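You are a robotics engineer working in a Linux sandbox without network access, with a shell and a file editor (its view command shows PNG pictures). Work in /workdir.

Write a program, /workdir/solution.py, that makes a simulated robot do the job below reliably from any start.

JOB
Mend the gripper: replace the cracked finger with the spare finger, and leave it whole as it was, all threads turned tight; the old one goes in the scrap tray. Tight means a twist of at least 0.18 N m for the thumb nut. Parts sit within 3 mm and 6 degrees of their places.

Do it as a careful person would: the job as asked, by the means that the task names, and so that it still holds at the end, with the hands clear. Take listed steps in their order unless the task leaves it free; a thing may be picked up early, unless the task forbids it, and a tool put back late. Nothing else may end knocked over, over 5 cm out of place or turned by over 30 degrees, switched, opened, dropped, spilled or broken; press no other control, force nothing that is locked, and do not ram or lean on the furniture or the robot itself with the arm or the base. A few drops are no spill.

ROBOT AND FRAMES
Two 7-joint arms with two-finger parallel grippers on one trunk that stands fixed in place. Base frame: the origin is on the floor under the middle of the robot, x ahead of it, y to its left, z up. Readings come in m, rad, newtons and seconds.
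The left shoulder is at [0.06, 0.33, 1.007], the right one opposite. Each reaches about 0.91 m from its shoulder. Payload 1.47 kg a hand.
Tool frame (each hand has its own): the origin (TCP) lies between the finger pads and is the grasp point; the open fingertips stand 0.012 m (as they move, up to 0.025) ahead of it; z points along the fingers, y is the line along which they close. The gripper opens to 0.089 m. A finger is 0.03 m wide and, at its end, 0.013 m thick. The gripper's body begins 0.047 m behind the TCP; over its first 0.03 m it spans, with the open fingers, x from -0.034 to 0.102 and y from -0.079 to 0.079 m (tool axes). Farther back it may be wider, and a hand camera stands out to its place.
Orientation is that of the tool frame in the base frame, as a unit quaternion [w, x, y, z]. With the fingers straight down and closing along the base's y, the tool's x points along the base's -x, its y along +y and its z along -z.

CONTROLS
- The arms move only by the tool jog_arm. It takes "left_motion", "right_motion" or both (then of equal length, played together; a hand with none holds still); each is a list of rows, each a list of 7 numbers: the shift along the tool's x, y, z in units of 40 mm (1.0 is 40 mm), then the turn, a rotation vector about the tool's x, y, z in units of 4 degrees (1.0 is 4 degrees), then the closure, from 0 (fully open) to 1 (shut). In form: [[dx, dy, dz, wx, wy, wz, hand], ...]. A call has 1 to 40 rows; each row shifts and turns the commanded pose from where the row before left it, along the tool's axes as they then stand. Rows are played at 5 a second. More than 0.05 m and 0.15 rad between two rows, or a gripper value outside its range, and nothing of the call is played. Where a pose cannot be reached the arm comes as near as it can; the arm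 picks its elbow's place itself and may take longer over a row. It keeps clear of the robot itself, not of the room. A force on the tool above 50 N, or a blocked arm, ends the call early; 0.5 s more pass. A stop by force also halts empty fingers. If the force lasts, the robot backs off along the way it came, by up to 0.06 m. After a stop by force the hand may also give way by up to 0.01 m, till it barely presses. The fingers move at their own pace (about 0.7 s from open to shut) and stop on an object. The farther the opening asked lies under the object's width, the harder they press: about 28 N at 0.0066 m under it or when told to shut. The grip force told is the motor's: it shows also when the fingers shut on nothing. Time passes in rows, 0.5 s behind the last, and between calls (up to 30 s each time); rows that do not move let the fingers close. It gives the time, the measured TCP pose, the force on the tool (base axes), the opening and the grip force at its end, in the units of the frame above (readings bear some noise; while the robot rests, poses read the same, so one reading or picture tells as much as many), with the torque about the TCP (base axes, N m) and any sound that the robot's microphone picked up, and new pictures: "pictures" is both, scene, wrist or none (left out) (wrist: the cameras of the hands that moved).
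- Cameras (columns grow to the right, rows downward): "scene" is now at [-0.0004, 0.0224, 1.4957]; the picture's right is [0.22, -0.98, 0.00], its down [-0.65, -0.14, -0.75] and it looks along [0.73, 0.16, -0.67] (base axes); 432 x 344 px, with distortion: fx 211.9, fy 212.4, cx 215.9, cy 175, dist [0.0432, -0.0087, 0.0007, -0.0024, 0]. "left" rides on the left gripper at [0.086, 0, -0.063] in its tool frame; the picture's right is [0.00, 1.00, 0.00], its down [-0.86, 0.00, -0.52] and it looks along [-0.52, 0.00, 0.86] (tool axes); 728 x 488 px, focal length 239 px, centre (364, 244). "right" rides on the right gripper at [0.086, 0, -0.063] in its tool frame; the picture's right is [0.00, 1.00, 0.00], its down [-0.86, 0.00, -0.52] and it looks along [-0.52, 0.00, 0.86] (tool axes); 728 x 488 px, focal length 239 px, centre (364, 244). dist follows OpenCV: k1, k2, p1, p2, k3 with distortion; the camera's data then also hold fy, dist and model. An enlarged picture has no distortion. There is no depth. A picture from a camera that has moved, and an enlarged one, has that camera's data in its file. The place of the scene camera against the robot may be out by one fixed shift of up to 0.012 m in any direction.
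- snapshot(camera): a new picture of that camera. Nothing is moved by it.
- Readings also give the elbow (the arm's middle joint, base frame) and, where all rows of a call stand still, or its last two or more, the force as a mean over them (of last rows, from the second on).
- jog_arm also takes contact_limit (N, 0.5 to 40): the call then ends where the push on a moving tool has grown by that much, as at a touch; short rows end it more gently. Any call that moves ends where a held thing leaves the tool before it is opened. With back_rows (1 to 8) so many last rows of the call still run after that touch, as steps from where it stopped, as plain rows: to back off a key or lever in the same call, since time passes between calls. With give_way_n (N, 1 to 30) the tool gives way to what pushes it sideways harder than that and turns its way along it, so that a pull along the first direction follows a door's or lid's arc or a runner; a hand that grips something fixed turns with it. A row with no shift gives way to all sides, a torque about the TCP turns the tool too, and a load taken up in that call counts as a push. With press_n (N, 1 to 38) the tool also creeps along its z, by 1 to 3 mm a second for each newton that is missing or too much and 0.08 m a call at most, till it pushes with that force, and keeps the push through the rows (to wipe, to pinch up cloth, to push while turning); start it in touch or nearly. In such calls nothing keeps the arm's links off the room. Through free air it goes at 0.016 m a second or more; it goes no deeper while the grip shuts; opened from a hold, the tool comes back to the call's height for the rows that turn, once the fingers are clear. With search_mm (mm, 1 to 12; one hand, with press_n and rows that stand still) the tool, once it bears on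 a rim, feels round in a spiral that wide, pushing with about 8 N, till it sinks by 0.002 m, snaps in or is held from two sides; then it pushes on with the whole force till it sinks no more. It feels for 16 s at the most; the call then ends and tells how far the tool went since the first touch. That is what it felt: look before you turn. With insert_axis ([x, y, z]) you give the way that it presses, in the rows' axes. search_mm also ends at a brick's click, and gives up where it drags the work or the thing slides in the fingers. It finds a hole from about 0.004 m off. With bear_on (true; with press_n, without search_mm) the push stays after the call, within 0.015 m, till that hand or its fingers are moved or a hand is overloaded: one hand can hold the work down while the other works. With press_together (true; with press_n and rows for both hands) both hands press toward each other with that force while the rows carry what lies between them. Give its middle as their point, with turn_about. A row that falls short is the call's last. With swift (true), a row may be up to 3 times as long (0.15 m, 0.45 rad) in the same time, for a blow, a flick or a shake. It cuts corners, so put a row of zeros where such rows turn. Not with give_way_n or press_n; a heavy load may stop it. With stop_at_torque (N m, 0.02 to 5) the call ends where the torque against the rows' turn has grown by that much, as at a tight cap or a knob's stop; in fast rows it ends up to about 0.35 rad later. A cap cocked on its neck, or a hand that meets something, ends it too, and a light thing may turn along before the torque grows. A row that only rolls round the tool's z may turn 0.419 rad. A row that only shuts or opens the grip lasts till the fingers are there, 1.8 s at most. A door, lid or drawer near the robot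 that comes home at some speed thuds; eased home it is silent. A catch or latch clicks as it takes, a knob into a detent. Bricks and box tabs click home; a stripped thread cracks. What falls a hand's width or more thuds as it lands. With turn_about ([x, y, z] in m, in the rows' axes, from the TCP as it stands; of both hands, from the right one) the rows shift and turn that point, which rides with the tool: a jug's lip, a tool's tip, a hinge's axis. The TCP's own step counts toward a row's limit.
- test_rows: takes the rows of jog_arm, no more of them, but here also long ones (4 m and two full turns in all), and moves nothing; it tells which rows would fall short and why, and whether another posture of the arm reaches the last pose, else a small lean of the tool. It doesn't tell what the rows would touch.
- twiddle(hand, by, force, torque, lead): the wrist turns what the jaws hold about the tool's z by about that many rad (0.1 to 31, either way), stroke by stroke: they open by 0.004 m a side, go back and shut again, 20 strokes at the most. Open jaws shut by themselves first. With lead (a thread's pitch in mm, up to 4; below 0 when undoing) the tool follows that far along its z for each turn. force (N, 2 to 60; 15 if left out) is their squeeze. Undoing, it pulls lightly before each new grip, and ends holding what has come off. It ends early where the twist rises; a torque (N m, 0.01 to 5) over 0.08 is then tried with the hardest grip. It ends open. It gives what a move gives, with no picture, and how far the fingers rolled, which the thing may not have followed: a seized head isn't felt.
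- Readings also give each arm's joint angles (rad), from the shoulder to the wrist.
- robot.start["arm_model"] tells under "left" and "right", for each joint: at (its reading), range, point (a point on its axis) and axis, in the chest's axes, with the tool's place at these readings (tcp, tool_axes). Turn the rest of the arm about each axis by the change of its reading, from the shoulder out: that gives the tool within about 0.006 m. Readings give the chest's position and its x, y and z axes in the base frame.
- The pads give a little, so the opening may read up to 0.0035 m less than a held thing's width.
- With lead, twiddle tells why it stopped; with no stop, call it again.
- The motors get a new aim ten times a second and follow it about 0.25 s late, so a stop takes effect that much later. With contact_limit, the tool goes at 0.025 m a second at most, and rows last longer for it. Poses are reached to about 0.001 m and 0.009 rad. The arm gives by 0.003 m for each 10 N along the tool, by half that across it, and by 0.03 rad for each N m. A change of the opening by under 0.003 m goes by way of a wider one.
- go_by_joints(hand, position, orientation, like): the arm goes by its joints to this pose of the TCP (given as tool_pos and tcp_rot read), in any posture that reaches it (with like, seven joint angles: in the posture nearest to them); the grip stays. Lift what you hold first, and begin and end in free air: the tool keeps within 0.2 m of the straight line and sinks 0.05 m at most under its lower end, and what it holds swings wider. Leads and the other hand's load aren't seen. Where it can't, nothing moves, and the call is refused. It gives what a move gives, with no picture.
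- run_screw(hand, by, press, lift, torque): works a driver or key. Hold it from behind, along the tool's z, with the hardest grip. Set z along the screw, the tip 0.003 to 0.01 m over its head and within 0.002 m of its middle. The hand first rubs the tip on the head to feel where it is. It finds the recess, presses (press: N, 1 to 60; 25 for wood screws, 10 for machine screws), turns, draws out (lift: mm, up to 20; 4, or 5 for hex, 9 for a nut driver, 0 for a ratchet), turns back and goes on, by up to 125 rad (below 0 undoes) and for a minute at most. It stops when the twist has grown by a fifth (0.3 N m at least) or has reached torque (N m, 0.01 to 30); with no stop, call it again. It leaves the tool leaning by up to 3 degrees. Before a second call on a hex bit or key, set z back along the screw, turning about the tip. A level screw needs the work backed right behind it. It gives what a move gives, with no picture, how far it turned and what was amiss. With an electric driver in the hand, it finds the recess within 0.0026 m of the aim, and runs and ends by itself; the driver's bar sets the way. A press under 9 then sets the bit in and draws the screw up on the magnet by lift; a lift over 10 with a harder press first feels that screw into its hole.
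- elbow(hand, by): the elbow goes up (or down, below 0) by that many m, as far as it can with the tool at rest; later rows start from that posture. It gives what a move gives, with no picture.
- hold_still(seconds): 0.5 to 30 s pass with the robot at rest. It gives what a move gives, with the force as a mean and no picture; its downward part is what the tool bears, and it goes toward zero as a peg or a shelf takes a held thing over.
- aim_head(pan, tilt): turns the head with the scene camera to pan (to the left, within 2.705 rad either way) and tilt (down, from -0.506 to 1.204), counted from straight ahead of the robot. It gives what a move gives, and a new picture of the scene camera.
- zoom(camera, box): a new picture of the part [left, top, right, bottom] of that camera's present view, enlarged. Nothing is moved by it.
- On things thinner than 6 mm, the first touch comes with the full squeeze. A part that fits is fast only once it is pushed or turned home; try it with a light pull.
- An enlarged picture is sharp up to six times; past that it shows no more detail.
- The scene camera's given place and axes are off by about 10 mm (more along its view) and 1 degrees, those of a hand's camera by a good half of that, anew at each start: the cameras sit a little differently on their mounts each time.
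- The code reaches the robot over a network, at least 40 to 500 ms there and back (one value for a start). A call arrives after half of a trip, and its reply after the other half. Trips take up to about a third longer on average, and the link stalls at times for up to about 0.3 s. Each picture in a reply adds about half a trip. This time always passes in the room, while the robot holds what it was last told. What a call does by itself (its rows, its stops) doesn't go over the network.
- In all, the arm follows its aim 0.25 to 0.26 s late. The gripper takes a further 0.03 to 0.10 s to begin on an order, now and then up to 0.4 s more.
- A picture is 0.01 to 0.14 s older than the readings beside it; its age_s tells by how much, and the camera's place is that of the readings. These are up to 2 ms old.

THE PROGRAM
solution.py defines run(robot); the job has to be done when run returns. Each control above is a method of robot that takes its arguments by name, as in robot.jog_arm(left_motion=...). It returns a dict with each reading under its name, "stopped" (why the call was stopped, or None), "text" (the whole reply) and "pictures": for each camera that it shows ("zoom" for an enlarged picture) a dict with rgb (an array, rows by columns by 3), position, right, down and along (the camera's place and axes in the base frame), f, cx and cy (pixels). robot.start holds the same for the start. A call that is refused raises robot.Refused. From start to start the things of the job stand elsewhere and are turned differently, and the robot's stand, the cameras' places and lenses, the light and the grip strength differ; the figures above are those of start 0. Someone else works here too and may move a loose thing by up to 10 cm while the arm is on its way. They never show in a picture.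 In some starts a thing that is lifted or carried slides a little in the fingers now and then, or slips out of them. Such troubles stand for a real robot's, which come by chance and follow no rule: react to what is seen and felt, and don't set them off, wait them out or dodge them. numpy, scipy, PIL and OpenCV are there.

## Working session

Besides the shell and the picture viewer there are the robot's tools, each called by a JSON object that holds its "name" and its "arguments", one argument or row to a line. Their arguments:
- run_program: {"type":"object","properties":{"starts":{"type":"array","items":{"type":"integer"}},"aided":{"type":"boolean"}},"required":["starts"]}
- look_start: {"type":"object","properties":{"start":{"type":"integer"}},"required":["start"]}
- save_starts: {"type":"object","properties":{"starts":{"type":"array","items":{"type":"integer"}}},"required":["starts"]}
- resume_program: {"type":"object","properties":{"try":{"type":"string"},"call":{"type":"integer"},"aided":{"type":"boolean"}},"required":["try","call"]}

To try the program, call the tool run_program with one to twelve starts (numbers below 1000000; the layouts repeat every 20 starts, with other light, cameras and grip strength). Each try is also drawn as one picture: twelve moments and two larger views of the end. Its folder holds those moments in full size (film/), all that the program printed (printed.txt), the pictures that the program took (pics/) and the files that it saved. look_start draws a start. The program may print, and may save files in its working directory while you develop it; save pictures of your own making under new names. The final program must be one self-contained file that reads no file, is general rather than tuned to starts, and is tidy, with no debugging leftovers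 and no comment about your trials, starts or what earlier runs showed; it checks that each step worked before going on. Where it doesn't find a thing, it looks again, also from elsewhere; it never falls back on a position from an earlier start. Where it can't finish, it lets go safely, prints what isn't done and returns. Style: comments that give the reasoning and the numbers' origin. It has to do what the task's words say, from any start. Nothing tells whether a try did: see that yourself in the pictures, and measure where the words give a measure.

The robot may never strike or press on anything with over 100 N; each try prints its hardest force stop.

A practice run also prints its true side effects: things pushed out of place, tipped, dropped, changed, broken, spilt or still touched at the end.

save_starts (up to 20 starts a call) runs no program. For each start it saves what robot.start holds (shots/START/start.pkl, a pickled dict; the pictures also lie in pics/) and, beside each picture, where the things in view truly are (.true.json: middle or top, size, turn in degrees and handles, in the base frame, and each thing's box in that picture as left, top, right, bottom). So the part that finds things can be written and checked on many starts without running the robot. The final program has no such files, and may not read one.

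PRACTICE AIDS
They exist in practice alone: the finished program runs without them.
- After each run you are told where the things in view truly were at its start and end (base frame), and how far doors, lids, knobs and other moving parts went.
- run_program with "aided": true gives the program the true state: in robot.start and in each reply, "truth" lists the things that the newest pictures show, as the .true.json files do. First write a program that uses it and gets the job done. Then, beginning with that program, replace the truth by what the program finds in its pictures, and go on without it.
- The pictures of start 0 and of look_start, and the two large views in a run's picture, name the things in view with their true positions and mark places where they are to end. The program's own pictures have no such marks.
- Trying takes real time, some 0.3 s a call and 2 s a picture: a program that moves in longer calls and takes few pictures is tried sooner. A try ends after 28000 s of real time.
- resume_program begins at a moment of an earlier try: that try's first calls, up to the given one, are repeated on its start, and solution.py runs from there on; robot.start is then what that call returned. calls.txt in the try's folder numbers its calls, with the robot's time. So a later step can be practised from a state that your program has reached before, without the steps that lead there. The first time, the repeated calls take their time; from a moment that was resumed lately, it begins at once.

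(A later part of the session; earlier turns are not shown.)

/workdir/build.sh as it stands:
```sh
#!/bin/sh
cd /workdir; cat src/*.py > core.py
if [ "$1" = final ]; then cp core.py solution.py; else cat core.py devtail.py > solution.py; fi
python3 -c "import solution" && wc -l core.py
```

```bash
cd /workdir; cat src/60_bench.py
```

```text
# ---------------------------------------------------------------- looking round the bench

BENCH_HEIGHT = 0.74  # usual for a bench, and only a guess to search by: the fixture gives the true one


class Bench:
    """Knows where the things lie, looks for them, and moves the hands among them."""

    def __init__(self, robot):
        self.robot = robot
        self.arms = [Arm(robot, "left"), Arm(robot, "right")]
        self.whole = fixture(sides=(-1, 1))  # as it is to be,
        self.fixture = self.whole            # and, once the side is known, without the loose parts
        self.tray = tray()
        self.nut = thumb_nut()
        self.collar = collar()
        self.old = finger("cracked finger", "beige")
        self.spare = finger("spare finger", "orange")
        self.side = None    # of the cracked finger: 1 is the fixture's left, -1 its right
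        self.sightings = 1  # of the fixture, so far

    @property
    def stud(self):
        """The pose on the bench under the cracked finger's stud."""
        return self.fixture.pose @ Pose((0, self.side * STUD_Y, 0))

    def on_bench(self, point):
        return np.array([*point[:2], self.fixture.pose.p[2]])

    def things(self, but=None):
        for arm in self.arms:
            if arm.part:
                arm.part.pose = arm.pose @ arm.hold
        everything = (self.fixture, self.tray, self.nut, self.collar, self.old, self.spare)
        return [thing for thing in everything if thing.pose and thing is not but]

    def terrain(self, but=None):
        return Terrain(self.fixture.pose, self.things(but))

    def parking(self, but):
        """The terrain for a part that is put aside: it must not lie where the new finger will cover it."""
        return Terrain(self.fixture.pose, [self.whole, *self.things(but)])

    def blockers(self, but=None):
        return [(thing.pose, thing.boxes) for thing in self.things(but)]

    def nearest_arm(self, point):
        return min(self.arms, key=lambda arm: np.linalg.norm(point - arm.shoulder))

    @property
    def fitter(self):
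        """The arm that works at the stud.

        If both reach it with ease, it is the one on its side: that need not carry parts across the sound finger.
        """
        if all(arm.slack(downward(self.stud((0, 0, 0.1)), 0)) > 0.02 for arm in self.arms):
            return self.nearest_arm(self.stud((0, self.side * 0.1, 0)))
        return self.nearest_arm(self.stud.p)

    def seat(self, part):
        """The part's pose on the stud; for the nut, where it rests on the thread's first turn."""
        height = {self.nut: NUT_SEAT + THREAD, self.collar: COLLAR_SEAT}.get(part, FINGER_SEAT)
        return self.stud.shifted(height * UP)

    def on_stud(self, pose):
        return np.linalg.norm((pose.p - self.stud.p)[:2]) < 0.004 and pose.p[2] - self.stud.p[2] > 0.04

    # -- moving

    def rest(self, arm):
        """Takes a hand out of the way: high, and a little outside its shoulder."""
        if not arm.resting:
            goal = downward(arm.shoulder + (0.32, arm.sign * 0.06, 0.04), arm.sign * 0.2)
            if self.fixture.pose:
                self.fly(arm, goal)
            else:
                arm.move(*arm.way_to(goal)[1:])
            arm.unwind(goal)
            if arm.pose.apart(goal)[0] > 0.05:
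                raise Trouble(f"the {arm.side} arm could not be taken out of the way")
            arm.resting = True

    def safe_heights(self, arm, way, opening=None):
        """For these poses, the heights that keep hand and load 0.009 over all that is known within 0.012.

        That allows for the arm's lag and for a load that slides. Away from its start the hand also
        stays over the height of the tray: someone may have moved it. Room is left for this opening too.
        """
        terrain = self.terrain(but=arm.part)
        body = np.vstack([hand_body(round(width, 3)) for width in {arm.opening, opening or arm.opening}])
        if arm.part:
            body = np.vstack([body, arm.hold(arm.part.body)])
        heights = []
        for pose in way:
            unseen = self.tray.height * min(1.0, pose.apart(way[0])[0] / 0.15 + (arm.part is None))
            rise = max(terrain.depth(pose(body), 0.012), self.fixture.pose.p[2] + unseen - pose(body)[:, 2].min())
            heights.append(pose.p[2] + rise + 0.009)
        heights = ndimage.maximum_filter1d(heights, 3)
        return np.minimum(np.maximum.accumulate(heights), np.maximum.accumulate(heights[::-1])[::-1])  # no dips

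    def clear(self, arm, opening=None):
        """Raises the hand out from among the things and, if asked, sets the fingers there."""
        for _ in range(2):  # the first go may be stopped for a load that it has lost
            rise = self.safe_heights(arm, [arm.pose], opening)[0] - arm.pose.p[2]
            if rise < 0.004 or arm.move(arm.raised(rise)):
                break
        if opening:
            arm.set_fingers(opening)

    def fly(self, arm, goal):
        """Goes to goal, or as low over it as is safe. A load is kept low, so it has not far to fall.

        Tells whether the arm could reach that far.
        """
        way = arm.way_to(goal)
        way = [Pose([*pose.p[:2], height if arm.part else max(height, pose.p[2])], pose.R)
               for pose, height in zip(way, self.safe_heights(arm, way))]
        if not arm.move(*way, *[goal] * bool(goal.p[2] > way[-1].p[2])):
            arm.feel(arm.raised(0.02))
            raise Trouble(f"the {arm.side} arm was stopped on its way")
        return arm.is_over(goal, 0.012, 0.08)

    def go(self, arm, goal, opening=None):
        """Flies one hand to goal, with the other out of the way and, if asked, the fingers set.

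        An arm that falls short is unwound and tries again. So is one whose wrist has stayed bent
        backward after leaning far: it would soon jam, and perhaps with a load.
        """
        for other in self.arms:
            if other is not arm:
                self.rest(other)
        if opening and abs(arm.opening - opening) > 0.003:
            self.clear(arm, opening)
        reached = self.fly(arm, goal)
        if not reached:
            arm.missed.append(goal)
        if not reached or (arm.flipped and not arm.part and goal.slant < 0.15):
            self.rest(arm)
            self.fly(arm, goal)

    def overlook(self, arm, point):
        """Brings the hand's camera about 0.24 over a point of the bench, leaning out if that is beyond the arm.

        From there it sees about 0.25 to each side, at 1 mm a pixel.
        """
        bearing, terrain = arm.bearing(point), self.terrain(but=arm.part)
        poses = [(back + lean, downward(level(self.on_bench(point), bearing)((-back, 0, 0.17)), bearing, 0.1 + lean))
                 for back in np.arange(0, 0.4, 0.04) for lean in (back, 2 * back)]
        pose, _ = cheapest(poses, lambda pose: arm.strain(pose) + terrain.crowding(pose(hand_body(WIDEST)), (0.02,)))
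        if pose:
            self.go(arm, pose)
            if not arm.part:
                arm.calibrate()

    # -- measuring

    def measure(self, arm, thing, guesses):
        """Fits the thing in enlarged pictures and returns its pose, or None if it is not there.

        Each guess is a pose, the frame in which that may be shifted and turned, and by how much.
        The likeliest come first; a later one must fit clearly better.
        """
        blockers = self.blockers(None if thing is self.fixture else thing)
        best, to_beat, pictured = None, GOOD_FIT, None
        for pose, frame, doubt in guesses:
            if pictured is None or pose.apart(pictured)[0] > 0.01:
                view, pictured = arm.look(padded(pose(thing.outline[:, 0]), max(doubt[:3]) + 0.004), blockers), pose
            fitted, share = fit_outline(view, carried(thing.edges(pose), frame.inverse()), frame, doubt)
            pose = fitted @ frame.inverse() @ pose
            if share > to_beat and (thing is self.fixture or self.plausible(view, thing, pose)):
                best, to_beat = pose, share + 0.07
                if share > SURE_FIT:
                    break
        return best

    def plausible(self, view, part, pose):
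        """Whether a fitted part is above the bench, shows its colour, and is not its twin on the sound side.

        The collar must show its face: edge on, it is two grey lines, which much else would fit.
        The black pads prove nothing, as all the fingers have them.
        """
        if part is self.collar and abs(unit(pose.p - view.camera.p) @ pose.R[:, 2]) < 0.15:
            return False
        spots = [(colour, point) for colour, point in part.spots if colour != "black"]
        twin = self.seat(part).nudged((0, -2 * self.side * STUD_Y, 0, 0, 0, 0))
        across_twin = not part.round and abs(np.sin(pose.yaw - twin.yaw)) > 0.3
        return (pose(part.body)[:, 2].min() > self.stud.p[2] - 0.005 and colour_fit(view, spots, pose) >= 0.5
                and (across_twin or np.linalg.norm(pose(part.middle) - twin(part.middle)) > 0.025))

    def guesses_near(self, part, pose):
        """The ways in which a part may lie within a few mm of this pose.

        One camera sees depth poorly, so the doubt is kept small wherever the stud or the bench fixes the part.
        """
        swivel = 0.3 * abs(np.sin(pose.tilt)) if part.round else 0.09
        if self.on_stud(pose):  # there it can only sit higher, tip and swivel
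            pose = level(pose.p, pose.yaw)
            yield pose, pose, (0.002, 0.002, 0.006, 0.06, 0.15, swivel)
            yield pose, pose, (0.002, 0.002, 0.012, 0.06, 0.25, 8 * swivel)
            return
        middle = pose(part.middle)
        frame, rise = level(middle, pose.yaw), self.terrain(but=part).depth(middle[None], 0)
        floor = middle + rise * UP if self.stud.p[2] - middle[2] < rise < 0.006 else self.on_bench(middle)
        lying = part.lying(part.settled(pose.R), floor)
        head = level(lying(part.grips[0][0]))
        for turn in (0, np.pi) if part.round and swivel > 0.1 else (0,):  # on its side the nut looks much alike either way
            turned = head @ level(np.zeros(3), turn) @ head.inverse() @ lying
            yield turned, frame, (0.007, 0.007, 0.0009, 0.008, 0.008, swivel)
        yield pose, frame, (0.008, 0.008, 0.012, 0.3, 0.25, swivel)  # it leans on something

    def guesses_round(self, arm, part, middle, reach):
        """Guesses for a loose part: its last place, then any attitude on the bench.

        One that fell from higher than the tray may also lie on the fixture or, if it is long, lean on something.
        """
        searches = [(self.on_bench(middle), reach, 0)]
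        if part.pose:
            yield from self.guesses_near(part, part.pose)
            if part.pose.p[2] - self.stud.p[2] > self.tray.height:
                searches.append((self.fixture.pose((0, 0, COLLAR_SEAT - 0.004)), 0.09, 0))
                pitches = () if part.round else (0.4, -0.4, 0.8, -0.8)
                searches += [(self.on_bench(part.pose(part.middle)), 0.1, pitch) for pitch in pitches]
        view = arm.look(blockers=self.blockers(part))
        for (centre, reach, pitch), tilt in itertools.product(searches, part.rests):
            for guess, score in itertools.islice(sweep(view, part, part.attitudes(tilt, pitch), centre, reach), 3):
                if score > FAIR_SCORE:
                    yield from self.guesses_near(part, guess)

    def inspect(self, arm):
        """Measures how the held part sits. Between the pads it can slide in x and z and pivot about y."""
        pivot = arm.pose @ Pose((0, 0, tip_reach(arm.opening) - 0.005))
        pose = self.measure(arm, arm.part, [(arm.pose @ arm.hold, pivot, (far, 0.0006, far, 0.01, 50 * far, 0.01))
                                            for far in (0.005, 0.012)])
        if pose:
            arm.hold = arm.pose.inverse() @ pose
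        return pose is not None

    def align(self, arm):
        """Corrects the hand's place by the fixture in its picture: the reading is only good to a mm."""
        seen = self.measure(arm, self.fixture, [(self.fixture.pose, self.fixture.pose, [0.003] * 3 + [0.008] * 3)])
        if seen:
            top = self.stud((0, 0, STUD_TOP))
            error = seen(self.fixture.pose.inverse()(top)) - top
            self.sightings += 1  # the fixture's place is the mean of all sightings
            self.fixture.pose = self.fixture.pose.shifted(error / self.sightings)
            arm.pose = arm.pose.shifted(error / self.sightings - error)

    # -- finding

    def find_fixture(self):
        """Finds the fixture from the head, then measures it with the nearer hand."""
        picture = self.robot.start["pictures"]["scene"]
        for pan in (None, 0.0, 0.7, -0.7):
            if pan is not None:
                for arm in self.arms:
                    self.rest(arm)
                picture = self.robot.aim_head(pan=pan, tilt=0.8)["pictures"]["scene"]
            if self.spot_fixture(View(picture)) and self.measure_fixture():
                return
        raise Trouble("the gripper to be mended was not found")

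    def spot_fixture(self, view):
        """The head's picture gives the fixture to about 0.04; its fingers face the robot."""
        bearing = np.arctan2(view.camera.R[1, 2], view.camera.R[0, 2])
        middle = level((0, 0, BENCH_HEIGHT), bearing)((0.65, 0, 0))  # 0.5 round this spans the arms' reach
        attitudes = [level(np.zeros(3), bearing + turn) for turn in np.radians(np.arange(-75, 76, 3))]
        rough, _ = next(sweep(view, self.fixture, attitudes, middle, 0.5, 0.003))
        box = view.frame(padded(rough(self.fixture.outline[:, 0]), 0.12))
        near = View(self.robot.zoom(camera="scene", box=box)["pictures"]["zoom"])
        pose, score = next(sweep(near, self.fixture, attitudes, rough.p, 0.08, 0.002))
        self.fixture.pose = pose if score > FAIR_SCORE else None
        return score > FAIR_SCORE

    def measure_fixture(self):
        """Measures the fixture from close by and sees which finger is the cracked one. Tells whether it was there."""
        rough = self.fixture.pose
        arm = self.nearest_arm(rough.p)
        self.overlook(arm, rough((-0.02, 0, 0)))
        view = arm.look()
        attitudes = [level(np.zeros(3), rough.yaw + turn) for turn in np.radians(np.arange(-12, 13, 2))]
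        guess, _ = next(sweep(view, self.fixture, attitudes, rough.p, 0.07))
        self.fixture.pose = guess
        pose = self.measure(arm, self.fixture, [(guess, guess, (0.005, 0.005, 0.008, 0.008, 0.008, 0.04))])
        self.whole.pose = pose and level(pose((0, 0, STUD_TOP)) - STUD_TOP * UP, pose.yaw)
        if pose is None:
            return False

        # The sound finger is orange like the spare; the cracked one has faded to beige.
        spots = [(colour, point) for colour, point in self.spare.spots if colour == "orange" and point[0] < -0.02]
        orange = {side: colour_fit(view, spots, pose @ Pose((0, side * STUD_Y, FINGER_SEAT))) for side in (-1, 1)}
        sound = max(orange, key=orange.get)
        if orange[sound] - orange[-sound] < 0.4:
            raise Trouble("it cannot be seen which finger is the cracked one")
        self.fixture, self.side = fixture(sides=(sound,)), -sound
        self.fixture.pose = self.whole.pose
        self.old.pose, self.collar.pose = self.seat(self.old), self.seat(self.collar)
        self.nut.pose = self.stud.shifted(NUT_SEAT * UP)
        return True

    def spot(self, arm, thing, middle, reach):
        """Looks for a loose thing this far round a point, from where the hand is. Tells whether it was seen."""
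        if thing is self.tray:
            pose = self.spot_tray(arm.look(blockers=self.blockers(thing)), middle, reach)
        else:
            pose = self.measure(arm, thing, self.guesses_round(arm, thing, middle, reach))
        thing.pose = pose or thing.pose
        return pose is not None

    def spot_tray(self, view, middle, reach):
        """For the tray the sweep's 2 or 3 mm will do. Half hidden, it is given the benefit of its last place."""
        attitudes = [level(np.zeros(3), yaw) for yaw in np.radians(np.arange(0, 180, 3))]
        pose, score = next(sweep(view, self.tray, attitudes, self.on_bench(middle), reach))
        if self.tray.pose:
            _, unmoved = next(sweep(view, self.tray, [Pose(np.zeros(3), self.tray.pose.R)], self.tray.pose.p, 0.003))
            if unmoved > 0.75 * score:
                pose = self.tray.pose
        return pose if score > FAIR_SCORE else None

    def review(self, arm):
        """Looks again at the loose things near the hand: one may have been moved, by 0.1 at most, into its way."""
        for thing in self.things(but=self.fixture):
            if thing is not arm.part and not self.on_stud(thing.pose) and np.linalg.norm(thing.pose.p - arm.pose.p) < 0.2:
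                self.spot(arm, thing, thing.pose.p, 0.12)

    def spot_from_above(self, thing, place):
        """Looks for a loose thing from over this place, with the nearer hand unless the other holds something."""
        arm = next((arm for arm in self.arms if arm.part), self.nearest_arm(place))
        self.overlook(arm, place)
        return self.spot(arm, thing, place, 0.25)

    def find(self, thing, arm):
        """Looks for a loose thing from where the hand is, from over its last place, then all over the bench.

        Tells whether the first look was enough.
        """
        if self.spot(arm, thing, arm.pose.p, 0.25):
            return True
        places = [thing.pose.p] if thing.pose else []
        places += [self.fixture.pose((x, y, 0)) for x in (-0.02, -0.16, 0.12) for y in (0, -0.2, 0.2, -0.4, 0.4, -0.6, 0.6)]
        if any(self.spot_from_above(thing, place) for place in places):
            return False
        raise Trouble(f"the {thing.name} was not found")
```

```bash
cd /workdir; cat src/10_geometry.py src/20_shapes.py
```

```text
"""Mends the gripper on the bench: the cracked finger comes off, the spare finger goes on.

The order is the leaflet's: thumb nut off, collar off, cracked finger into the scrap tray,
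spare finger over stud and dowel, collar on, thumb nut on and tight.

Things are found by sliding their known outline over a picture and are then measured by
fitting it to the edges of an enlarged one. Every part is looked at just before it is
gripped, again in the hand before it is set down, and once more when it has been let go,
so a part that was moved, has slid or has dropped is simply found and fetched again.
Lengths are in m, angles in rad, forces in N.
"""
import functools
import itertools

import cv2
import numpy as np
from scipy import ndimage
from scipy.spatial.transform import Rotation

UP = np.array([0.0, 0.0, 1.0])


class Trouble(Exception):
    """A step could not be done; the text says why."""


class Covered(Trouble):
    """A part lies where no hand can get at it."""


class Slipped(Exception):
    """The held part has left the fingers of this arm."""

    def __init__(self, arm):
        super().__init__(f"the {arm.part.name} slipped out")
        self.arm, arm.part = arm, None


# ---------------------------------------------------------------- poses

def rot(vector):
    return cv2.Rodrigues(np.array(vector, float))[0]


def unit(vector):
    return np.asarray(vector) / (np.linalg.norm(vector) + 1e-12)


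def wrap(angle):
    return (angle + np.pi) % (2 * np.pi) - np.pi


def turn_between(start, end):
    """The rotation vector, in the axes start, that turns them into the axes end."""
    return Rotation.from_matrix(start.T @ end).as_rotvec()


def swing(start, end):
    """The shortest rotation vector that turns one direction into another."""
    axis = np.cross(start, end)
    return unit(axis) * np.arctan2(np.linalg.norm(axis), np.dot(start, end))


class Pose:
    """Place p and axes R of a frame; pose(points) carries points out of that frame."""

    def __init__(self, p, R=None):
        self.p = np.array(p, float)
        self.R = np.eye(3) if R is None else np.array(R, float)

    def __call__(self, points):
        return np.asarray(points, float) @ self.R.T + self.p

    def __matmul__(self, other):
        return Pose(self(other.p), self.R @ other.R)

    def inverse(self):
        return Pose(-self.R.T @ self.p, self.R.T)

    def shifted(self, by):
        return Pose(self.p + by, self.R)

    def nudged(self, step):
        """Shifted by step[:3] and turned by step[3:], both in the frame's own axes."""
        return self @ Pose(step[:3], rot(step[3:]))

    def apart(self, other):
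        """Distance and angle to another pose."""
        return np.linalg.norm(other.p - self.p), np.linalg.norm(turn_between(self.R, other.R))

    @property
    def yaw(self):
        return float(np.arctan2(self.R[1, 0], self.R[0, 0]))

    @property
    def tilt(self):
        """How far z is from pointing up: 0 for a part that lies upright."""
        return float(np.arccos(np.clip(self.R[2, 2], -1, 1)))

    @property
    def slant(self):
        """How far z is from pointing down: 0 for a hand with its fingers straight down."""
        return np.pi - self.tilt


def level(p, yaw=0.0):
    """The pose of a thing that lies flat."""
    return Pose(p, rot(yaw * UP))


def downward(p, yaw, lean=0.0):
    """A tool that points down, its camera's side toward yaw; lean swings the fingers to that side."""
    return Pose(p, rot(yaw * UP) @ np.diag([1.0, -1.0, -1.0]) @ rot([0, lean, 0]))


# ---------------------------------------------------------------- shapes
# The sizes are those of the gripper on the bench and of its parts, measured in pictures.
# An outline is a list of edge samples. Each is four vectors: its place, its direction, and two
# normals that must both face the camera for the edge to show (zeros: it always shows).

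ALWAYS = np.zeros(3)


def edge(points, directions, first=ALWAYS, second=ALWAYS):
    return np.stack(np.broadcast_arrays(points, directions, first, second), axis=1)


def crease(points, directions, first, second):
    """An edge between two faces with these normals: it shows when either of them does."""
    return np.vstack([edge(points, directions, first), edge(points, directions, -first, second)])


def line(start, end, gap):
    """Points and direction of a straight edge."""
    span = np.subtract(end, start)
    return np.linspace(start, end, max(2, round(np.linalg.norm(span) / gap))), unit(span)


def spokes(count, first=0.0):
    angle = (np.arange(count) + first) * 2 * np.pi / count
    return np.column_stack([np.cos(angle), np.sin(angle), np.zeros(count)])


def circle(centre, radius, count):
    """Points and directions of a level circle."""
    return centre + radius * spokes(count), np.cross(UP, spokes(count))


def oblong(centre, half_x, half_y, corner, gap):
    """The four sides of a level rectangle, without its corners."""
    sides = []
    for sign in (-1, 1):
        sides += [edge(*line((corner - half_x, sign * half_y, 0), (half_x - corner, sign * half_y, 0), gap)),
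                  edge(*line((sign * half_x, corner - half_y, 0), (sign * half_x, half_y - corner, 0), gap))]
    return carried(np.vstack(sides), Pose(centre))


def drum(radius, low, high):
    """The edges of an upright cylinder: the middles of its chamfered rims, and the flanks where it turns from view."""
    edges = [crease(*circle(z * UP, radius - 0.00035, 56), face, spokes(56)) for z, face in ((low, -UP), (high, UP))]
    for z, side in itertools.product(np.arange(low + 0.0015, high - 0.001, 0.0015), (-0.5, 0.5)):
        edges.append(edge(z * UP + radius * spokes(36), UP, spokes(36, side), -spokes(36, -side)))
    return np.vstack(edges)


def block(corners, gaps):
    """The edges of a box; gaps is their samples' spacing along x, y and z (None: those do not show)."""
    axes, edges = np.eye(3), []
    for k, i, j in ((0, 2, 1), (1, 2, 0), (2, 1, 0)):
        for a, b in itertools.product((0, 1), (0, 1)) if gaps[k] else ():
            ends = corners + np.outer((0.002, -0.002), axes[k])
            ends[:, i], ends[:, j] = corners[a, i], corners[b, j]
            edges.append(crease(*line(*ends, gaps[k]), (2 * a - 1) * axes[i], (2 * b - 1) * axes[j]))
    return np.vstack(edges)


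def carried(outline, pose):
    outline = outline @ pose.R.T
    outline[:, 0] += pose.p
    return outline


def facing(outline, eye):
    """The samples of an outline that its own body does not hide from this point."""
    return outline[np.all(np.einsum("nkj,nj->nk", outline[:, 2:], eye - outline[:, 0]) >= 0, axis=1)]


def box(x, y, z):
    """A box from three ranges, as its lowest and its highest corner."""
    return np.sort([x, y, z]).T


def lattice(corners, gap):
    """Points that fill a box."""
    ticks = [np.linspace(low, high, 1 + int(np.ceil((high - low) / gap))) for low, high in corners.T]
    return np.stack(np.meshgrid(*ticks), axis=-1).reshape(-1, 3)


class Thing:
    """A thing's form in its own frame (origin on its underside, z up) and where it was last seen.

    spots are points that show its colour, boxes the room it takes. grips are the points at which
    it may be gripped, each with its width there. rests are the tilts about x at which it can lie.
    """

    def __init__(self, name, outline, spots, boxes, grips=(), rests=(0.0,), is_round=False):
        self.name, self.outline, self.spots, self.boxes = name, outline, spots, boxes
        self.grips, self.rests, self.round = grips, rests, is_round
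        self.height = max(corners[1, 2] for corners in boxes)
        self.body = outline[:, 0] if is_round else np.vstack([lattice(corners, 0.005) for corners in boxes])
        self.middle = (self.body.min(axis=0) + self.body.max(axis=0)) / 2
        self.pose = None

    def lying(self, R, point=np.zeros(3)):
        """The pose with these axes in which its middle is over the point and it touches that height."""
        x, y, _ = R @ self.middle
        return Pose(point - (x, y, (self.body @ R[2]).min()), R)

    def edges(self, pose):
        """Its outline at this pose, less the edges along the ground: they drown in its shadow."""
        outline = carried(self.outline, pose)
        return outline[outline[:, 0, 2] > pose(self.body)[:, 2].min() + 0.0015]

    def attitudes(self, tilt, pitch=0.0):
        """All turns about the vertical at this tilt and pitch, so close that its ends move by 3 mm."""
        count = 1 if self.round and abs(np.sin(tilt)) < 0.1 else round(np.pi * np.ptp(self.body[:, 0]) / 0.003)
        R = rot((0, pitch, 0)) @ rot((tilt, 0, 0))
        return [self.lying(rot(yaw * UP) @ R) for yaw in np.arange(count) * 2 * np.pi / count]

    def settled(self, R):
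        """The axes that it comes to rest with when let go with these."""
        up = R[2]
        side = unit(up * (self.round, 1, 0) + (0, 1e-9, 0))
        rest = max((np.sin(tilt) * side + np.cos(tilt) * UP for tilt in self.rests), key=lambda rest: rest @ up)
        return R @ rot(swing(rest, up))


def holes(x, radius, height, count):
    """The chamfers at both ends of a hole through a part."""
    return [edge(*circle((x, 0, z), radius, count), face) for z, face in ((0, -UP), (height, UP))]


def ring(name, colour, radius, low, high, rests, hub=()):
    outline = np.vstack([drum(radius, low, high), *holes(0, 0.00415, high, 24), *hub])
    middle = (low + high) / 2 * UP
    spots = [(colour, point) for point in middle + 0.009 * spokes(8)]
    return Thing(name, outline, spots, [box((-radius, radius), (-radius, radius), (0, high))],
                 grips=[(middle, 2 * radius)], rests=rests, is_round=True)


def collar():
    return ring("collar", "grey", 0.01135, 0, 0.008, rests=(0, np.pi / 2))


def thumb_nut():
    """A knurled head on a hub. It can lie upright, on its head, on its side, or on both rims."""
    hub = [edge(*circle(np.zeros(3), 0.0081, 36), -UP)]
    return ring("thumb nut", "brass", 0.013, 0.006, 0.018, rests=(0, np.pi, np.pi / 2, 0.93), hub=hub)


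def finger(name, colour):
    """A finger: the origin lies under the stud's hole, the padded tip at -x. Its two faces are alike.

    The first grip is close to its centre of mass, clear of the stud and of the black pads.
    """
    outline = [block(box((-0.0848, 0.0119), (-0.0099, 0.0099), (0.0002, 0.0118)), (0.003, 0.001, 0.001)),
               block(box((-0.083, -0.053), (-0.0129, 0.0129), (0.001, 0.011)), (0.003, None, None)),
               *holes(0, 0.0043, 0.012, 20), *(carried(hole, Pose(0.001 * UP)) for hole in holes(-0.024, 0.00285, 0.01, 16))]
    for y in (-0.0129, 0.0129):  # where a pad ends shows only on a finger that lies on its side
        outline.append(edge(*line((-0.053, y, 0.002), (-0.053, y, 0.01), 0.001), (0, y, 0.013), (0, y, -0.013)))
    spots = [(colour, (x, 0, 0.006)) for x in (0.007, -0.009, -0.015, -0.034, -0.042, -0.05, -0.065, -0.077)]
    spots += [("black", (x, y, 0.009)) for x in (-0.06, -0.076) for y in (-0.0117, 0.0117)]
    boxes = [box((-0.052, 0.012), (-0.01, 0.01), (0, 0.012)), box((-0.085, -0.052), (-0.013, 0.013), (0, 0.012))]
    grips = [(np.array([x, 0, 0.006]), width) for x, width in ((-0.029, 0.020), (-0.068, 0.026), (-0.003, 0.020))]
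    return Thing(name, np.vstack(outline), spots, boxes, grips, rests=(0, np.pi / 2))


def tray():
    """The scrap tray: the origin lies under its middle, the long sides run along x."""
    spots = [("red", (x, y, 0.016)) for x in (-0.06, -0.02, 0.02, 0.06) for y in (-0.04, 0, 0.04)]
    boxes = [box((-0.075, 0.075), (-0.055, 0.055), (0, 0.004))]
    for sign in (-1, 1):
        boxes += [box((sign * 0.069, sign * 0.075), (-0.055, 0.055), (0, 0.028)),
                  box((-0.075, 0.075), (sign * 0.049, sign * 0.055), (0, 0.028))]
    return Thing("scrap tray", oblong((0, 0, 0.0275), 0.074, 0.054, 0.012, 0.005), spots, boxes)


# The gripper to be mended is called the fixture here, to tell it from the robot's own. Its origin
# lies on the bench midway between the two studs; x points from its fingers to its body.
STUD_Y = 0.036
FINGER_SEAT, COLLAR_SEAT, NUT_SEAT = 0.048, 0.060, 0.068  # the undersides of the parts on a stud
STUD_TOP = 0.076
THREAD = 0.006  # the nut's travel from tight to free
PITCH = 0.001   # M6


def fixture(sides):
    """The fixture with its finger, collar and nut on these sides (1: left, -1: right)."""
    outline = [oblong((0.06, 0, 0.0562), 0.0101, 0.0251, 0.001, 0.002)]  # the white label
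    spots = []
    boxes = [box((-0.012, 0.132), (-0.085, 0.085), (0, 0.0075)),  # plate
             box((0.013, 0.03), (-0.056, 0.056), (0, 0.042)),     # rail
             box((0.03, 0.087), (-0.06, 0.06), (0, 0.056)),       # body
             box((0.087, 0.132), (-0.028, 0.028), (0, 0.066))]    # flange
    for sign in (-1, 1):
        y = sign * STUD_Y
        outline += [edge(*circle((0.073, sign * 0.045, 0.0706), 0.005, 16)),  # air fitting
                    edge(*circle((0, sign * 0.073, 0.01), 0.005, 12)),        # screw
                    edge(*line((-0.008, sign * 0.085, 0.0075), (0.06, sign * 0.085, 0.0075), 0.006)),
                    edge(*line((-0.012, sign * 0.06, 0.0075), (-0.012, sign * 0.082, 0.0075), 0.004))]
        spots.append(("blue", (0.073, sign * 0.045, 0.0706)))
        boxes += [box((0.068, 0.078), (sign * 0.04, sign * 0.05), (0, 0.0706)),
                  box((-0.038, 0.03), (y - 0.0115, y + 0.0115), (0, FINGER_SEAT)),  # carrier
                  box((-0.003, 0.003), (y - 0.003, y + 0.003), (0, STUD_TOP))]
        if sign in sides:
            nut, bar = thumb_nut(), finger("", "")
            nut_top, bar_top = (facing(part.outline, 100 * UP) for part in (nut, bar))
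            bar_top = bar_top[(bar_top[:, 0, 0] < -0.018) & (bar_top[:, 0, 2] > 0.01)]  # what the nut leaves free
            outline += [carried(nut_top[nut_top[:, 0, 2] > 0.017], Pose((0, y, NUT_SEAT))),
                        carried(bar_top[::2], Pose((0, y, FINGER_SEAT)))]
            spots += [("brass", point) for point in (0, y, NUT_SEAT + nut.height) + 0.008 * spokes(4)]
            boxes += [corners + (0, y, FINGER_SEAT) for corners in bar.boxes]
            boxes.append(box((-0.013, 0.013), (y - 0.013, y + 0.013), (COLLAR_SEAT, NUT_SEAT + nut.height)))
    return Thing("gripper", np.vstack(outline), spots, boxes)


# The robot's own hand, in its tool frame: from its description and, for the details, from pictures and touch.
WIDEST = 0.0889
PALM = box((-0.035, 0.035), (-0.056, 0.056), (-0.15, -0.047))


def tip_reach(opening):
    """How far the fingertips stand ahead of the TCP: they swing forward as they close."""
    return 0.025 - 0.0125 * np.clip((opening - 0.03) / 0.059, 0, 1) ** 2


def finger_boxes(opening):
    """The two fingers: each a thin tip and, behind a shoulder that comes forward as they close, thick links."""
    half, shoulder = opening / 2, -0.01 - opening / 4
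    return [box((-x, x), (sign * half, sign * (half + thick)), span) for sign in (-1, 1)
            for x, thick, span in ((0.016, 0.013, (shoulder, tip_reach(opening))), (0.019, 0.04, (-0.075, shoulder)))]


@functools.lru_cache(maxsize=None)
def hand_body(opening):
    """Points of the fingers, the palm, the camera and the wrist."""
    camera = box((0.035, 0.104), (-0.026, 0.026), (-0.09, -0.047))
    wrist = box((-0.11, 0.06), (-0.06, 0.06), (-0.3, -0.19))
    return np.vstack([*(lattice(corners, 0.006) for corners in finger_boxes(opening)),
                      lattice(PALM, 0.012), lattice(camera, 0.012), lattice(wrist, 0.03)])


def pad_outline():
    """Edges of the fully open fingers that the hand's camera sees."""
    edges = []
    for sign in (-1, 1):
        inner, outer = sign * 0.0444, sign * 0.05155
        edges += [line((-0.010, inner, 0.01097), (0.011, inner, 0.01097), 0.001),
                  line((-0.0141, inner, -0.022), (-0.0141, inner, 0.007), 0.001),
                  line((0.016, outer, -0.002), (0.016, outer, 0.010), 0.0006),
                  line((0.016, sign * 0.0479, 0.01019), (0.016, sign * 0.0514, 0.01019), 0.0005)]
    return np.vstack([edge(*piece) for piece in edges])
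```

```bash
cd /workdir; cat src/30_edges.py src/35_search.py
```

```text
# ---------------------------------------------------------------- pictures

# The share of an outline that lies on edges is about 0.9 for a true fit and under 0.45 for a chance one.
GOOD_FIT, SURE_FIT = 0.58, 0.72
FAIR_SCORE = 0.25  # of a sweep: a thing in plain view scores about twice this, clutter about half


class View:
    """A picture, the pose of its camera (axes: right, down, along) and the boxes that may hide things."""

    def __init__(self, picture, camera=None, blockers=()):
        self.camera = camera or Pose(picture["position"], np.column_stack([picture[k] for k in ("right", "down", "along")]))
        self.blockers = list(blockers)
        self.rgb = np.asarray(picture["rgb"], np.float32)
        self.size = np.array(self.rgb.shape[1::-1])
        self.f, self.centre = float(picture["f"]), np.array([picture["cx"], picture["cy"]], float)
        if picture.get("dist") is not None:
            square = np.array([[self.f, 0, picture["cx"]], [0, self.f, picture["cy"]], [0, 0, 1]])
            lens = square + np.diag([0, picture.get("fy", self.f) - self.f, 0])
            self.rgb = cv2.undistort(self.rgb, lens, np.asarray(picture["dist"], float), None, square)

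    def project(self, points):
        local = (np.asarray(points) - self.camera.p) @ self.camera.R
        depth = np.where(local[..., 2:] > 0.01, local[..., 2:], 1e-6)
        return self.centre + self.f * local[..., :2] / depth

    def scale(self, point):
        """Pixels per m at this point."""
        return self.f / max(0.02, (point - self.camera.p) @ self.camera.R[:, 2])

    def sample(self, pixels, image=None):
        """The picture's values at these pixels (whose middles lie at 0.5)."""
        image = self.rgb if image is None else image
        flat = np.clip(pixels.reshape(-1, pixels.shape[-2], 2) - 0.5, -9, 9999).astype(np.float32)
        values = cv2.remap(image, flat, None, cv2.INTER_LINEAR, borderMode=cv2.BORDER_REPLICATE)
        return values.reshape(pixels.shape[:-1] + image.shape[2:])

    def shows(self, points):
        """Which points lie inside the picture and behind none of the blockers."""
        pixels = self.project(points)
        seen = np.all((pixels > 4) & (pixels < self.size - 4), axis=-1)
        for pose, boxes in self.blockers:
            eye = pose.inverse()(self.camera.p)
            ray = pose.inverse()(points) - eye
            ray = np.where(np.abs(ray) < 1e-9, 1e-9, ray)
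            end = 1 - 0.008 / np.linalg.norm(ray, axis=-1)  # a box does not hide what lies on its surface
            for low, high in boxes:
                first, second = (low - eye) / ray, (high - eye) / ray
                near, far = np.minimum(first, second).max(axis=-1), np.maximum(first, second).min(axis=-1)
                seen &= np.maximum(near, 0) > np.minimum(far, end)
        return seen

    def frame(self, points):
        """The box to enlarge so that it holds these points; past six times there is no more detail."""
        pixels = np.clip(self.project(points), 0, self.size)
        low, high = pixels.min(axis=0), pixels.max(axis=0)
        half = self.size / 2 * np.clip(((high - low) / self.size).max(), 1 / 6, 0.98)
        middle = np.clip((low + high) / 2, half, self.size - half)
        return [int(round(value)) for value in (*(middle - half), *(middle + half))]


def share_of(hits, visible, total):
    """The hits among what is visible; a thing that is over half hidden gains nothing by that."""
    return hits / np.maximum(visible, total / 2)


def edge_strength(slope):
    """Colour change per pixel, squashed to 0..1 so that faint and strong edges count alike (noise is about 1)."""
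    size = np.linalg.norm(slope, axis=-1)
    return size / (size + 6.0)


def across(view, outline):
    """Where the samples lie in the picture, and the unit vectors across the edge there."""
    pixels = view.project(outline[..., 0, :])
    along = view.project(outline[..., 0, :] + 1e-4 * outline[..., 1, :]) - pixels
    along /= np.linalg.norm(along, axis=-1, keepdims=True) + 1e-12
    return pixels, along[..., ::-1] * (-1, 1)


def best_match(view, outline, pose, doubt):
    """Of a grid of poses within doubt of this one, the one that lays the outline on the most edges.

    doubt holds three shifts and three turns. The grid is 1 mm fine; one of over 12000 poses (a third
    of a second's work) is done in rounds, coarse first.
    """
    eye = pose.inverse()(view.camera.p)
    shown = facing(outline, eye)
    shown = shown[view.shows(pose(shown[:, 0]))]
    if len(shown) < 10:
        return pose
    shown = shown[::max(1, len(shown) // 100)]
    lever = np.r_[1, 1, 1, [np.linalg.norm(np.cross(axis, shown[:, 0]), axis=1).mean() for axis in np.eye(3)]]
    gap = 0.001
    while np.prod(2 * np.floor(doubt * lever / gap) + 1) > 12000:
        gap *= 1.2
    ticks = [np.arange(-count, count + 1) * gap / arm for count, arm in zip(np.floor(doubt * lever / gap), lever)]
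    shifts, turns = (np.array(list(itertools.product(*part))) for part in (ticks[:3], ticks[3:]))

    sigma = max(1.0, 0.6 * gap * view.scale(pose(shown[:, 0].mean(axis=0))))
    soft = cv2.GaussianBlur(view.rgb, (0, 0), sigma) * (sigma / 8)
    slopes = [cv2.Sobel(soft, -1, 1, 0), cv2.Sobel(soft, -1, 0, 1)]
    scores = []
    for turn in turns:
        turned = carried(shown, pose.nudged(np.r_[0, 0, 0, turn]))
        pixels = view.project(turned[:, 0] + (shifts @ pose.R.T)[:, None])
        normals = across(view, turned)[1]
        scores.append(edge_strength(sum(view.sample(pixels, slopes[k]) * normals[:, k:k + 1] for k in (0, 1))).mean(axis=1))
    turn, shift = np.unravel_index(np.argmax(scores), (len(turns), len(shifts)))
    best = pose.nudged(np.r_[shifts[shift], turns[turn]])
    if gap == 0.001:
        return best
    return best_match(view, outline, best, np.minimum(doubt, gap / lever) * (doubt * lever >= 0.001))


def nearest_edges(view, pixels, normals, reach):
    """Across each sample, the sharpest edge within reach, nearer ones preferred: its offset and weight.

    Taking the broad slope off the fine one keeps soft shadows from passing for edges.
    """
    offsets = np.arange(-np.ceil(reach) - 10, np.ceil(reach) + 10.1, 0.5)
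    middles = pixels[:, None] + offsets[:, None] * normals[:, None]
    profile = np.mean([view.sample(middles + side * normals[:, None, ::-1] * (1, -1)) for side in (-2, 0, 2)], axis=0)
    fine, broad = (2 * ndimage.gaussian_filter1d(profile, sigma, axis=1, order=1) for sigma in (1.8, 8))
    sharp = np.linalg.norm(fine, axis=-1) - np.linalg.norm(broad, axis=-1) > 1.3  # colour steps per pixel; noise has 1
    strength = edge_strength(fine)
    left, mid, right = strength[:, :-2], strength[:, 1:-1], strength[:, 2:]
    nearness = (1 - 0.6 * (offsets[1:-1] / reach) ** 2) * (np.abs(offsets[1:-1]) <= reach)
    merit = mid * nearness * ((mid >= left) & (mid > right) & sharp[:, 1:-1])
    rows, peak = np.arange(len(pixels)), merit.argmax(axis=1)
    left, mid, right = left[rows, peak], mid[rows, peak], right[rows, peak]
    found = merit[rows, peak] > 0
    return offsets[peak + 1] + 0.25 * found * (right - left) / np.maximum(2 * mid - left - right, 1e-6), found * mid


def fit_outline(view, outline, pose, doubt):
    """Finds the outline within doubt of this pose and draws it onto the edges of the picture.

    Returns the pose and the share of the visible outline that lies within 0.25 mm of an edge. It is
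    taken in the direction that fits worst, as any two parallel edges would fit most of a finger.
    """
    doubt = np.asarray(doubt, float)
    pose = best_match(view, outline, pose, doubt)
    free = np.flatnonzero(doubt)
    prior = np.diag((2 / doubt[free]) ** 2)
    step = np.zeros(6)
    for span in (0.0015, 0.001, 0.0007, 0.0005):  # how far off an edge is sought: at first a little over the grid
        now = pose.nudged(step)
        shown = facing(outline, now.inverse()(view.camera.p))
        part = shown[view.shows(now(shown[:, 0]))]
        if len(part) < 0.2 * len(shown):
            return now, 0.0
        pixels, normals = across(view, carried(part, now))
        scale = view.scale(now(part[:, 0].mean(axis=0)))
        reach, tolerance = max(2.0, span * scale), max(0.6, 0.00025 * scale)
        error, strength = nearest_edges(view, pixels, normals, reach)

        # Robust least squares in the free dimensions, with the doubt as a prior.
        slopes = np.column_stack([
            ((view.project(pose.nudged(step + 1e-5 * np.eye(6)[k])(part[:, 0])) - pixels) * normals).sum(axis=1) / 1e-5
            for k in free])
        change = np.zeros(len(free))
        for width in np.geomspace(reach, 0.6 * tolerance, 8):
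            weighted = slopes.T * strength / (1 + ((error - slopes @ change) / width) ** 2) ** 2 / tolerance ** 2
            change = np.linalg.solve(weighted @ slopes + prior, weighted @ error - prior @ step[free])
        step[free] += change
    hits = (strength > 0) & (np.abs(error - slopes @ change) < tolerance)
    weights = (normals @ spokes(16)[:8, :2].T) ** 2 + 0.1
    worst = (hits @ weights / weights.sum(axis=0)).min()
    return pose.nudged(step), share_of(worst * len(part), len(part), len(shown))


# Ranges of hue (degrees), saturation and brightness, set wide round the colours of the things.
# The first two hardly change with the light.
COLOURS = {"red": ((-25, 8), (0.35, 1), (0, 2)),
           "orange": ((9, 32), (0.35, 1), (0, 2)),
           "brass": ((30, 64), (0.35, 1), (0, 2)),
           "blue": ((195, 245), (0.35, 1), (0, 2)),
           "beige": ((22, 64), (0.06, 0.35), (0.15, 2)),
           "grey": ((-30, 330), (0, 0.4), (0.15, 2)),
           "black": ((-30, 330), (0, 1), (0, 0.33))}


def has_colour(rgb, colour):
    hsv = cv2.cvtColor(rgb / np.float32(255), cv2.COLOR_RGB2HSV)
    hsv[..., 0] = (hsv[..., 0] + 30) % 360 - 30
    low, high = np.transpose(COLOURS[colour])
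    return np.all((hsv >= low) & (hsv <= high), axis=-1)


def colour_fit(view, spots, pose):
    """The share of these spots that show their colour."""
    points = pose([point for _, point in spots])
    rgb, seen = view.sample(view.project(points)[None]), view.shows(points)
    hits = [has_colour(rgb, colour)[0, k] for k, (colour, _) in enumerate(spots)]
    return share_of((seen & hits).sum(), seen.sum(), len(spots))


def sweep(view, thing, attitudes, centre, reach, cell=0.0015):
    """Slides the thing, in each of these attitudes, over the level square that reaches this far round centre.

    The picture is redrawn as seen from above, once for each height at which the thing has edges.
    A pose scores by the edges that run the outline's way, times the share of spots with the right
    colour. Yields the best poses, each 0.02 or more from the last ones, with their scores from 0 to 1.
    """
    rim = int(np.hypot(*attitudes[0](thing.outline[:, 0])[:, :2].T).max() / cell) + 2
    count = 2 * round(reach / cell) + 1
    ticks = (np.arange(count + 2 * rim) - rim - count // 2) * cell
    plane = np.stack(np.meshgrid(ticks, ticks, [0.0], indexing="ij"), axis=-1)[:, :, 0] + centre
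    soft = cv2.GaussianBlur(view.rgb, (0, 0), max(0.5, 0.4 * cell * view.scale(centre)))
    eye = view.camera.p - centre

    @functools.lru_cache(maxsize=None)
    def layer(floor):
        points = plane + floor * 2 * cell * UP
        seen = cv2.resize(view.shows(points[::3, ::3]).astype(np.float32), plane.shape[:2])
        rgb = view.sample(view.project(points), soft)
        return rgb, cv2.Sobel(rgb, -1, 0, 1) / 8, cv2.Sobel(rgb, -1, 1, 0) / 8, seen

    @functools.lru_cache(maxsize=None)
    def edges(floor, eighth):
        _, slope_x, slope_y, seen = layer(floor)
        cos, sin = np.float32(np.cos(eighth * np.pi / 8)), np.float32(np.sin(eighth * np.pi / 8))
        crosswise, lengthwise = (np.linalg.norm(slope, axis=-1)
                                 for slope in (cos * slope_y - sin * slope_x, cos * slope_x + sin * slope_y))
        return cv2.blur(edge_strength(np.maximum(crosswise - 2 * lengthwise, 0)[..., None]) * seen, (2, 2))

    @functools.lru_cache(maxsize=None)
    def colours(floor, colour):
        rgb, _, _, seen = layer(floor)
        return cv2.dilate(has_colour(rgb, colour).astype(np.float32), np.ones((3, 3))) * seen

    def share(maps, points, kinds):
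        """For every place of the thing, the mean of these maps at its points."""
        hits, visible = np.zeros((2, count, count), np.float32)
        for (i, j, floor), kind in zip(np.round(points / (cell, cell, 2 * cell)).astype(int) + (rim, rim, 0), kinds):
            hits += maps(floor, kind)[i:i + count, j:j + count]
            visible += layer(floor)[3][i:i + count, j:j + count]
        return hits / np.sqrt(len(points) * np.maximum(visible, len(points) / 2) + 1e-6)  # what is hidden counts half

    best, which = np.zeros((count, count), np.float32), np.zeros((count, count), int)
    for index, attitude in enumerate(attitudes):
        scores = share(colours, attitude([point for _, point in thing.spots]), [colour for colour, _ in thing.spots])
        if scores.max() < 0.3:
            continue
        outline = facing(thing.edges(attitude), eye)
        outline = outline[::max(1, len(outline) // 60)]
        x, y, _ = (outline[:, 1] - np.outer(outline[:, 1, 2], eye / eye[2])).T  # directions as they look from above
        eighths = np.round(np.arctan2(y, x) * 8 / np.pi).astype(int) % 8
        lengthwise = np.abs(np.cos(np.arctan2(y, x) - attitude.yaw)) > 0.8
        for group in (lengthwise, ~lengthwise):
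            scores *= np.sqrt(share(edges, outline[group, 0], eighths[group]).clip(0))
        which[scores > best] = index
        best = np.maximum(best, scores)
    while True:
        i, j = np.unravel_index(best.argmax(), best.shape)
        yield attitudes[which[i, j]].shifted(plane[i + rim, j + rim]), float(best[i, j])
        cv2.circle(best, (int(j), int(i)), round(0.02 / cell), 0, -1)
```

```bash
cd /workdir; ./build.sh final; cmp core.py solution.py && echo same; grep -nE "open\(|pickle|_log|truth|\.save|imwrite" solution.py; python3 -m pyflakes solution.py 2>&1 | head; tail -22 solution.py; cp solution.py solution_final_056.py; rm -rf src_ok056; cp -r src src_ok056
```

```text
1663 core.py
same
python3.13: No module named pyflakes
            for step in ([lambda: self.place(arm, BENCH)] if arm.part else []) + [lambda: self.rest(arm)]:
                try:
                    step()
                except (Trouble, Slipped, self.robot.Refused) as why:
                    print(f"The {arm.side} hand could not stand back as planned: {why}")


def run(robot):
    job = Job(robot)
    names, steps = zip(*job.steps())
    done = 0
    for _ in range(3):  # after a setback the hands stand back and the step is begun once more
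        try:
            for step in steps[done:]:
                step()
                done += 1
        except (Trouble, robot.Refused) as why:
            print(f"Stopped, as {why}.")
            if isinstance(why, Covered):
                done = min(done, steps.index(job.fit_spare))
        job.stand_back()
    print(f"Not done: {'; '.join(names[done:])}." if names[done:] else "The gripper is mended.")
```

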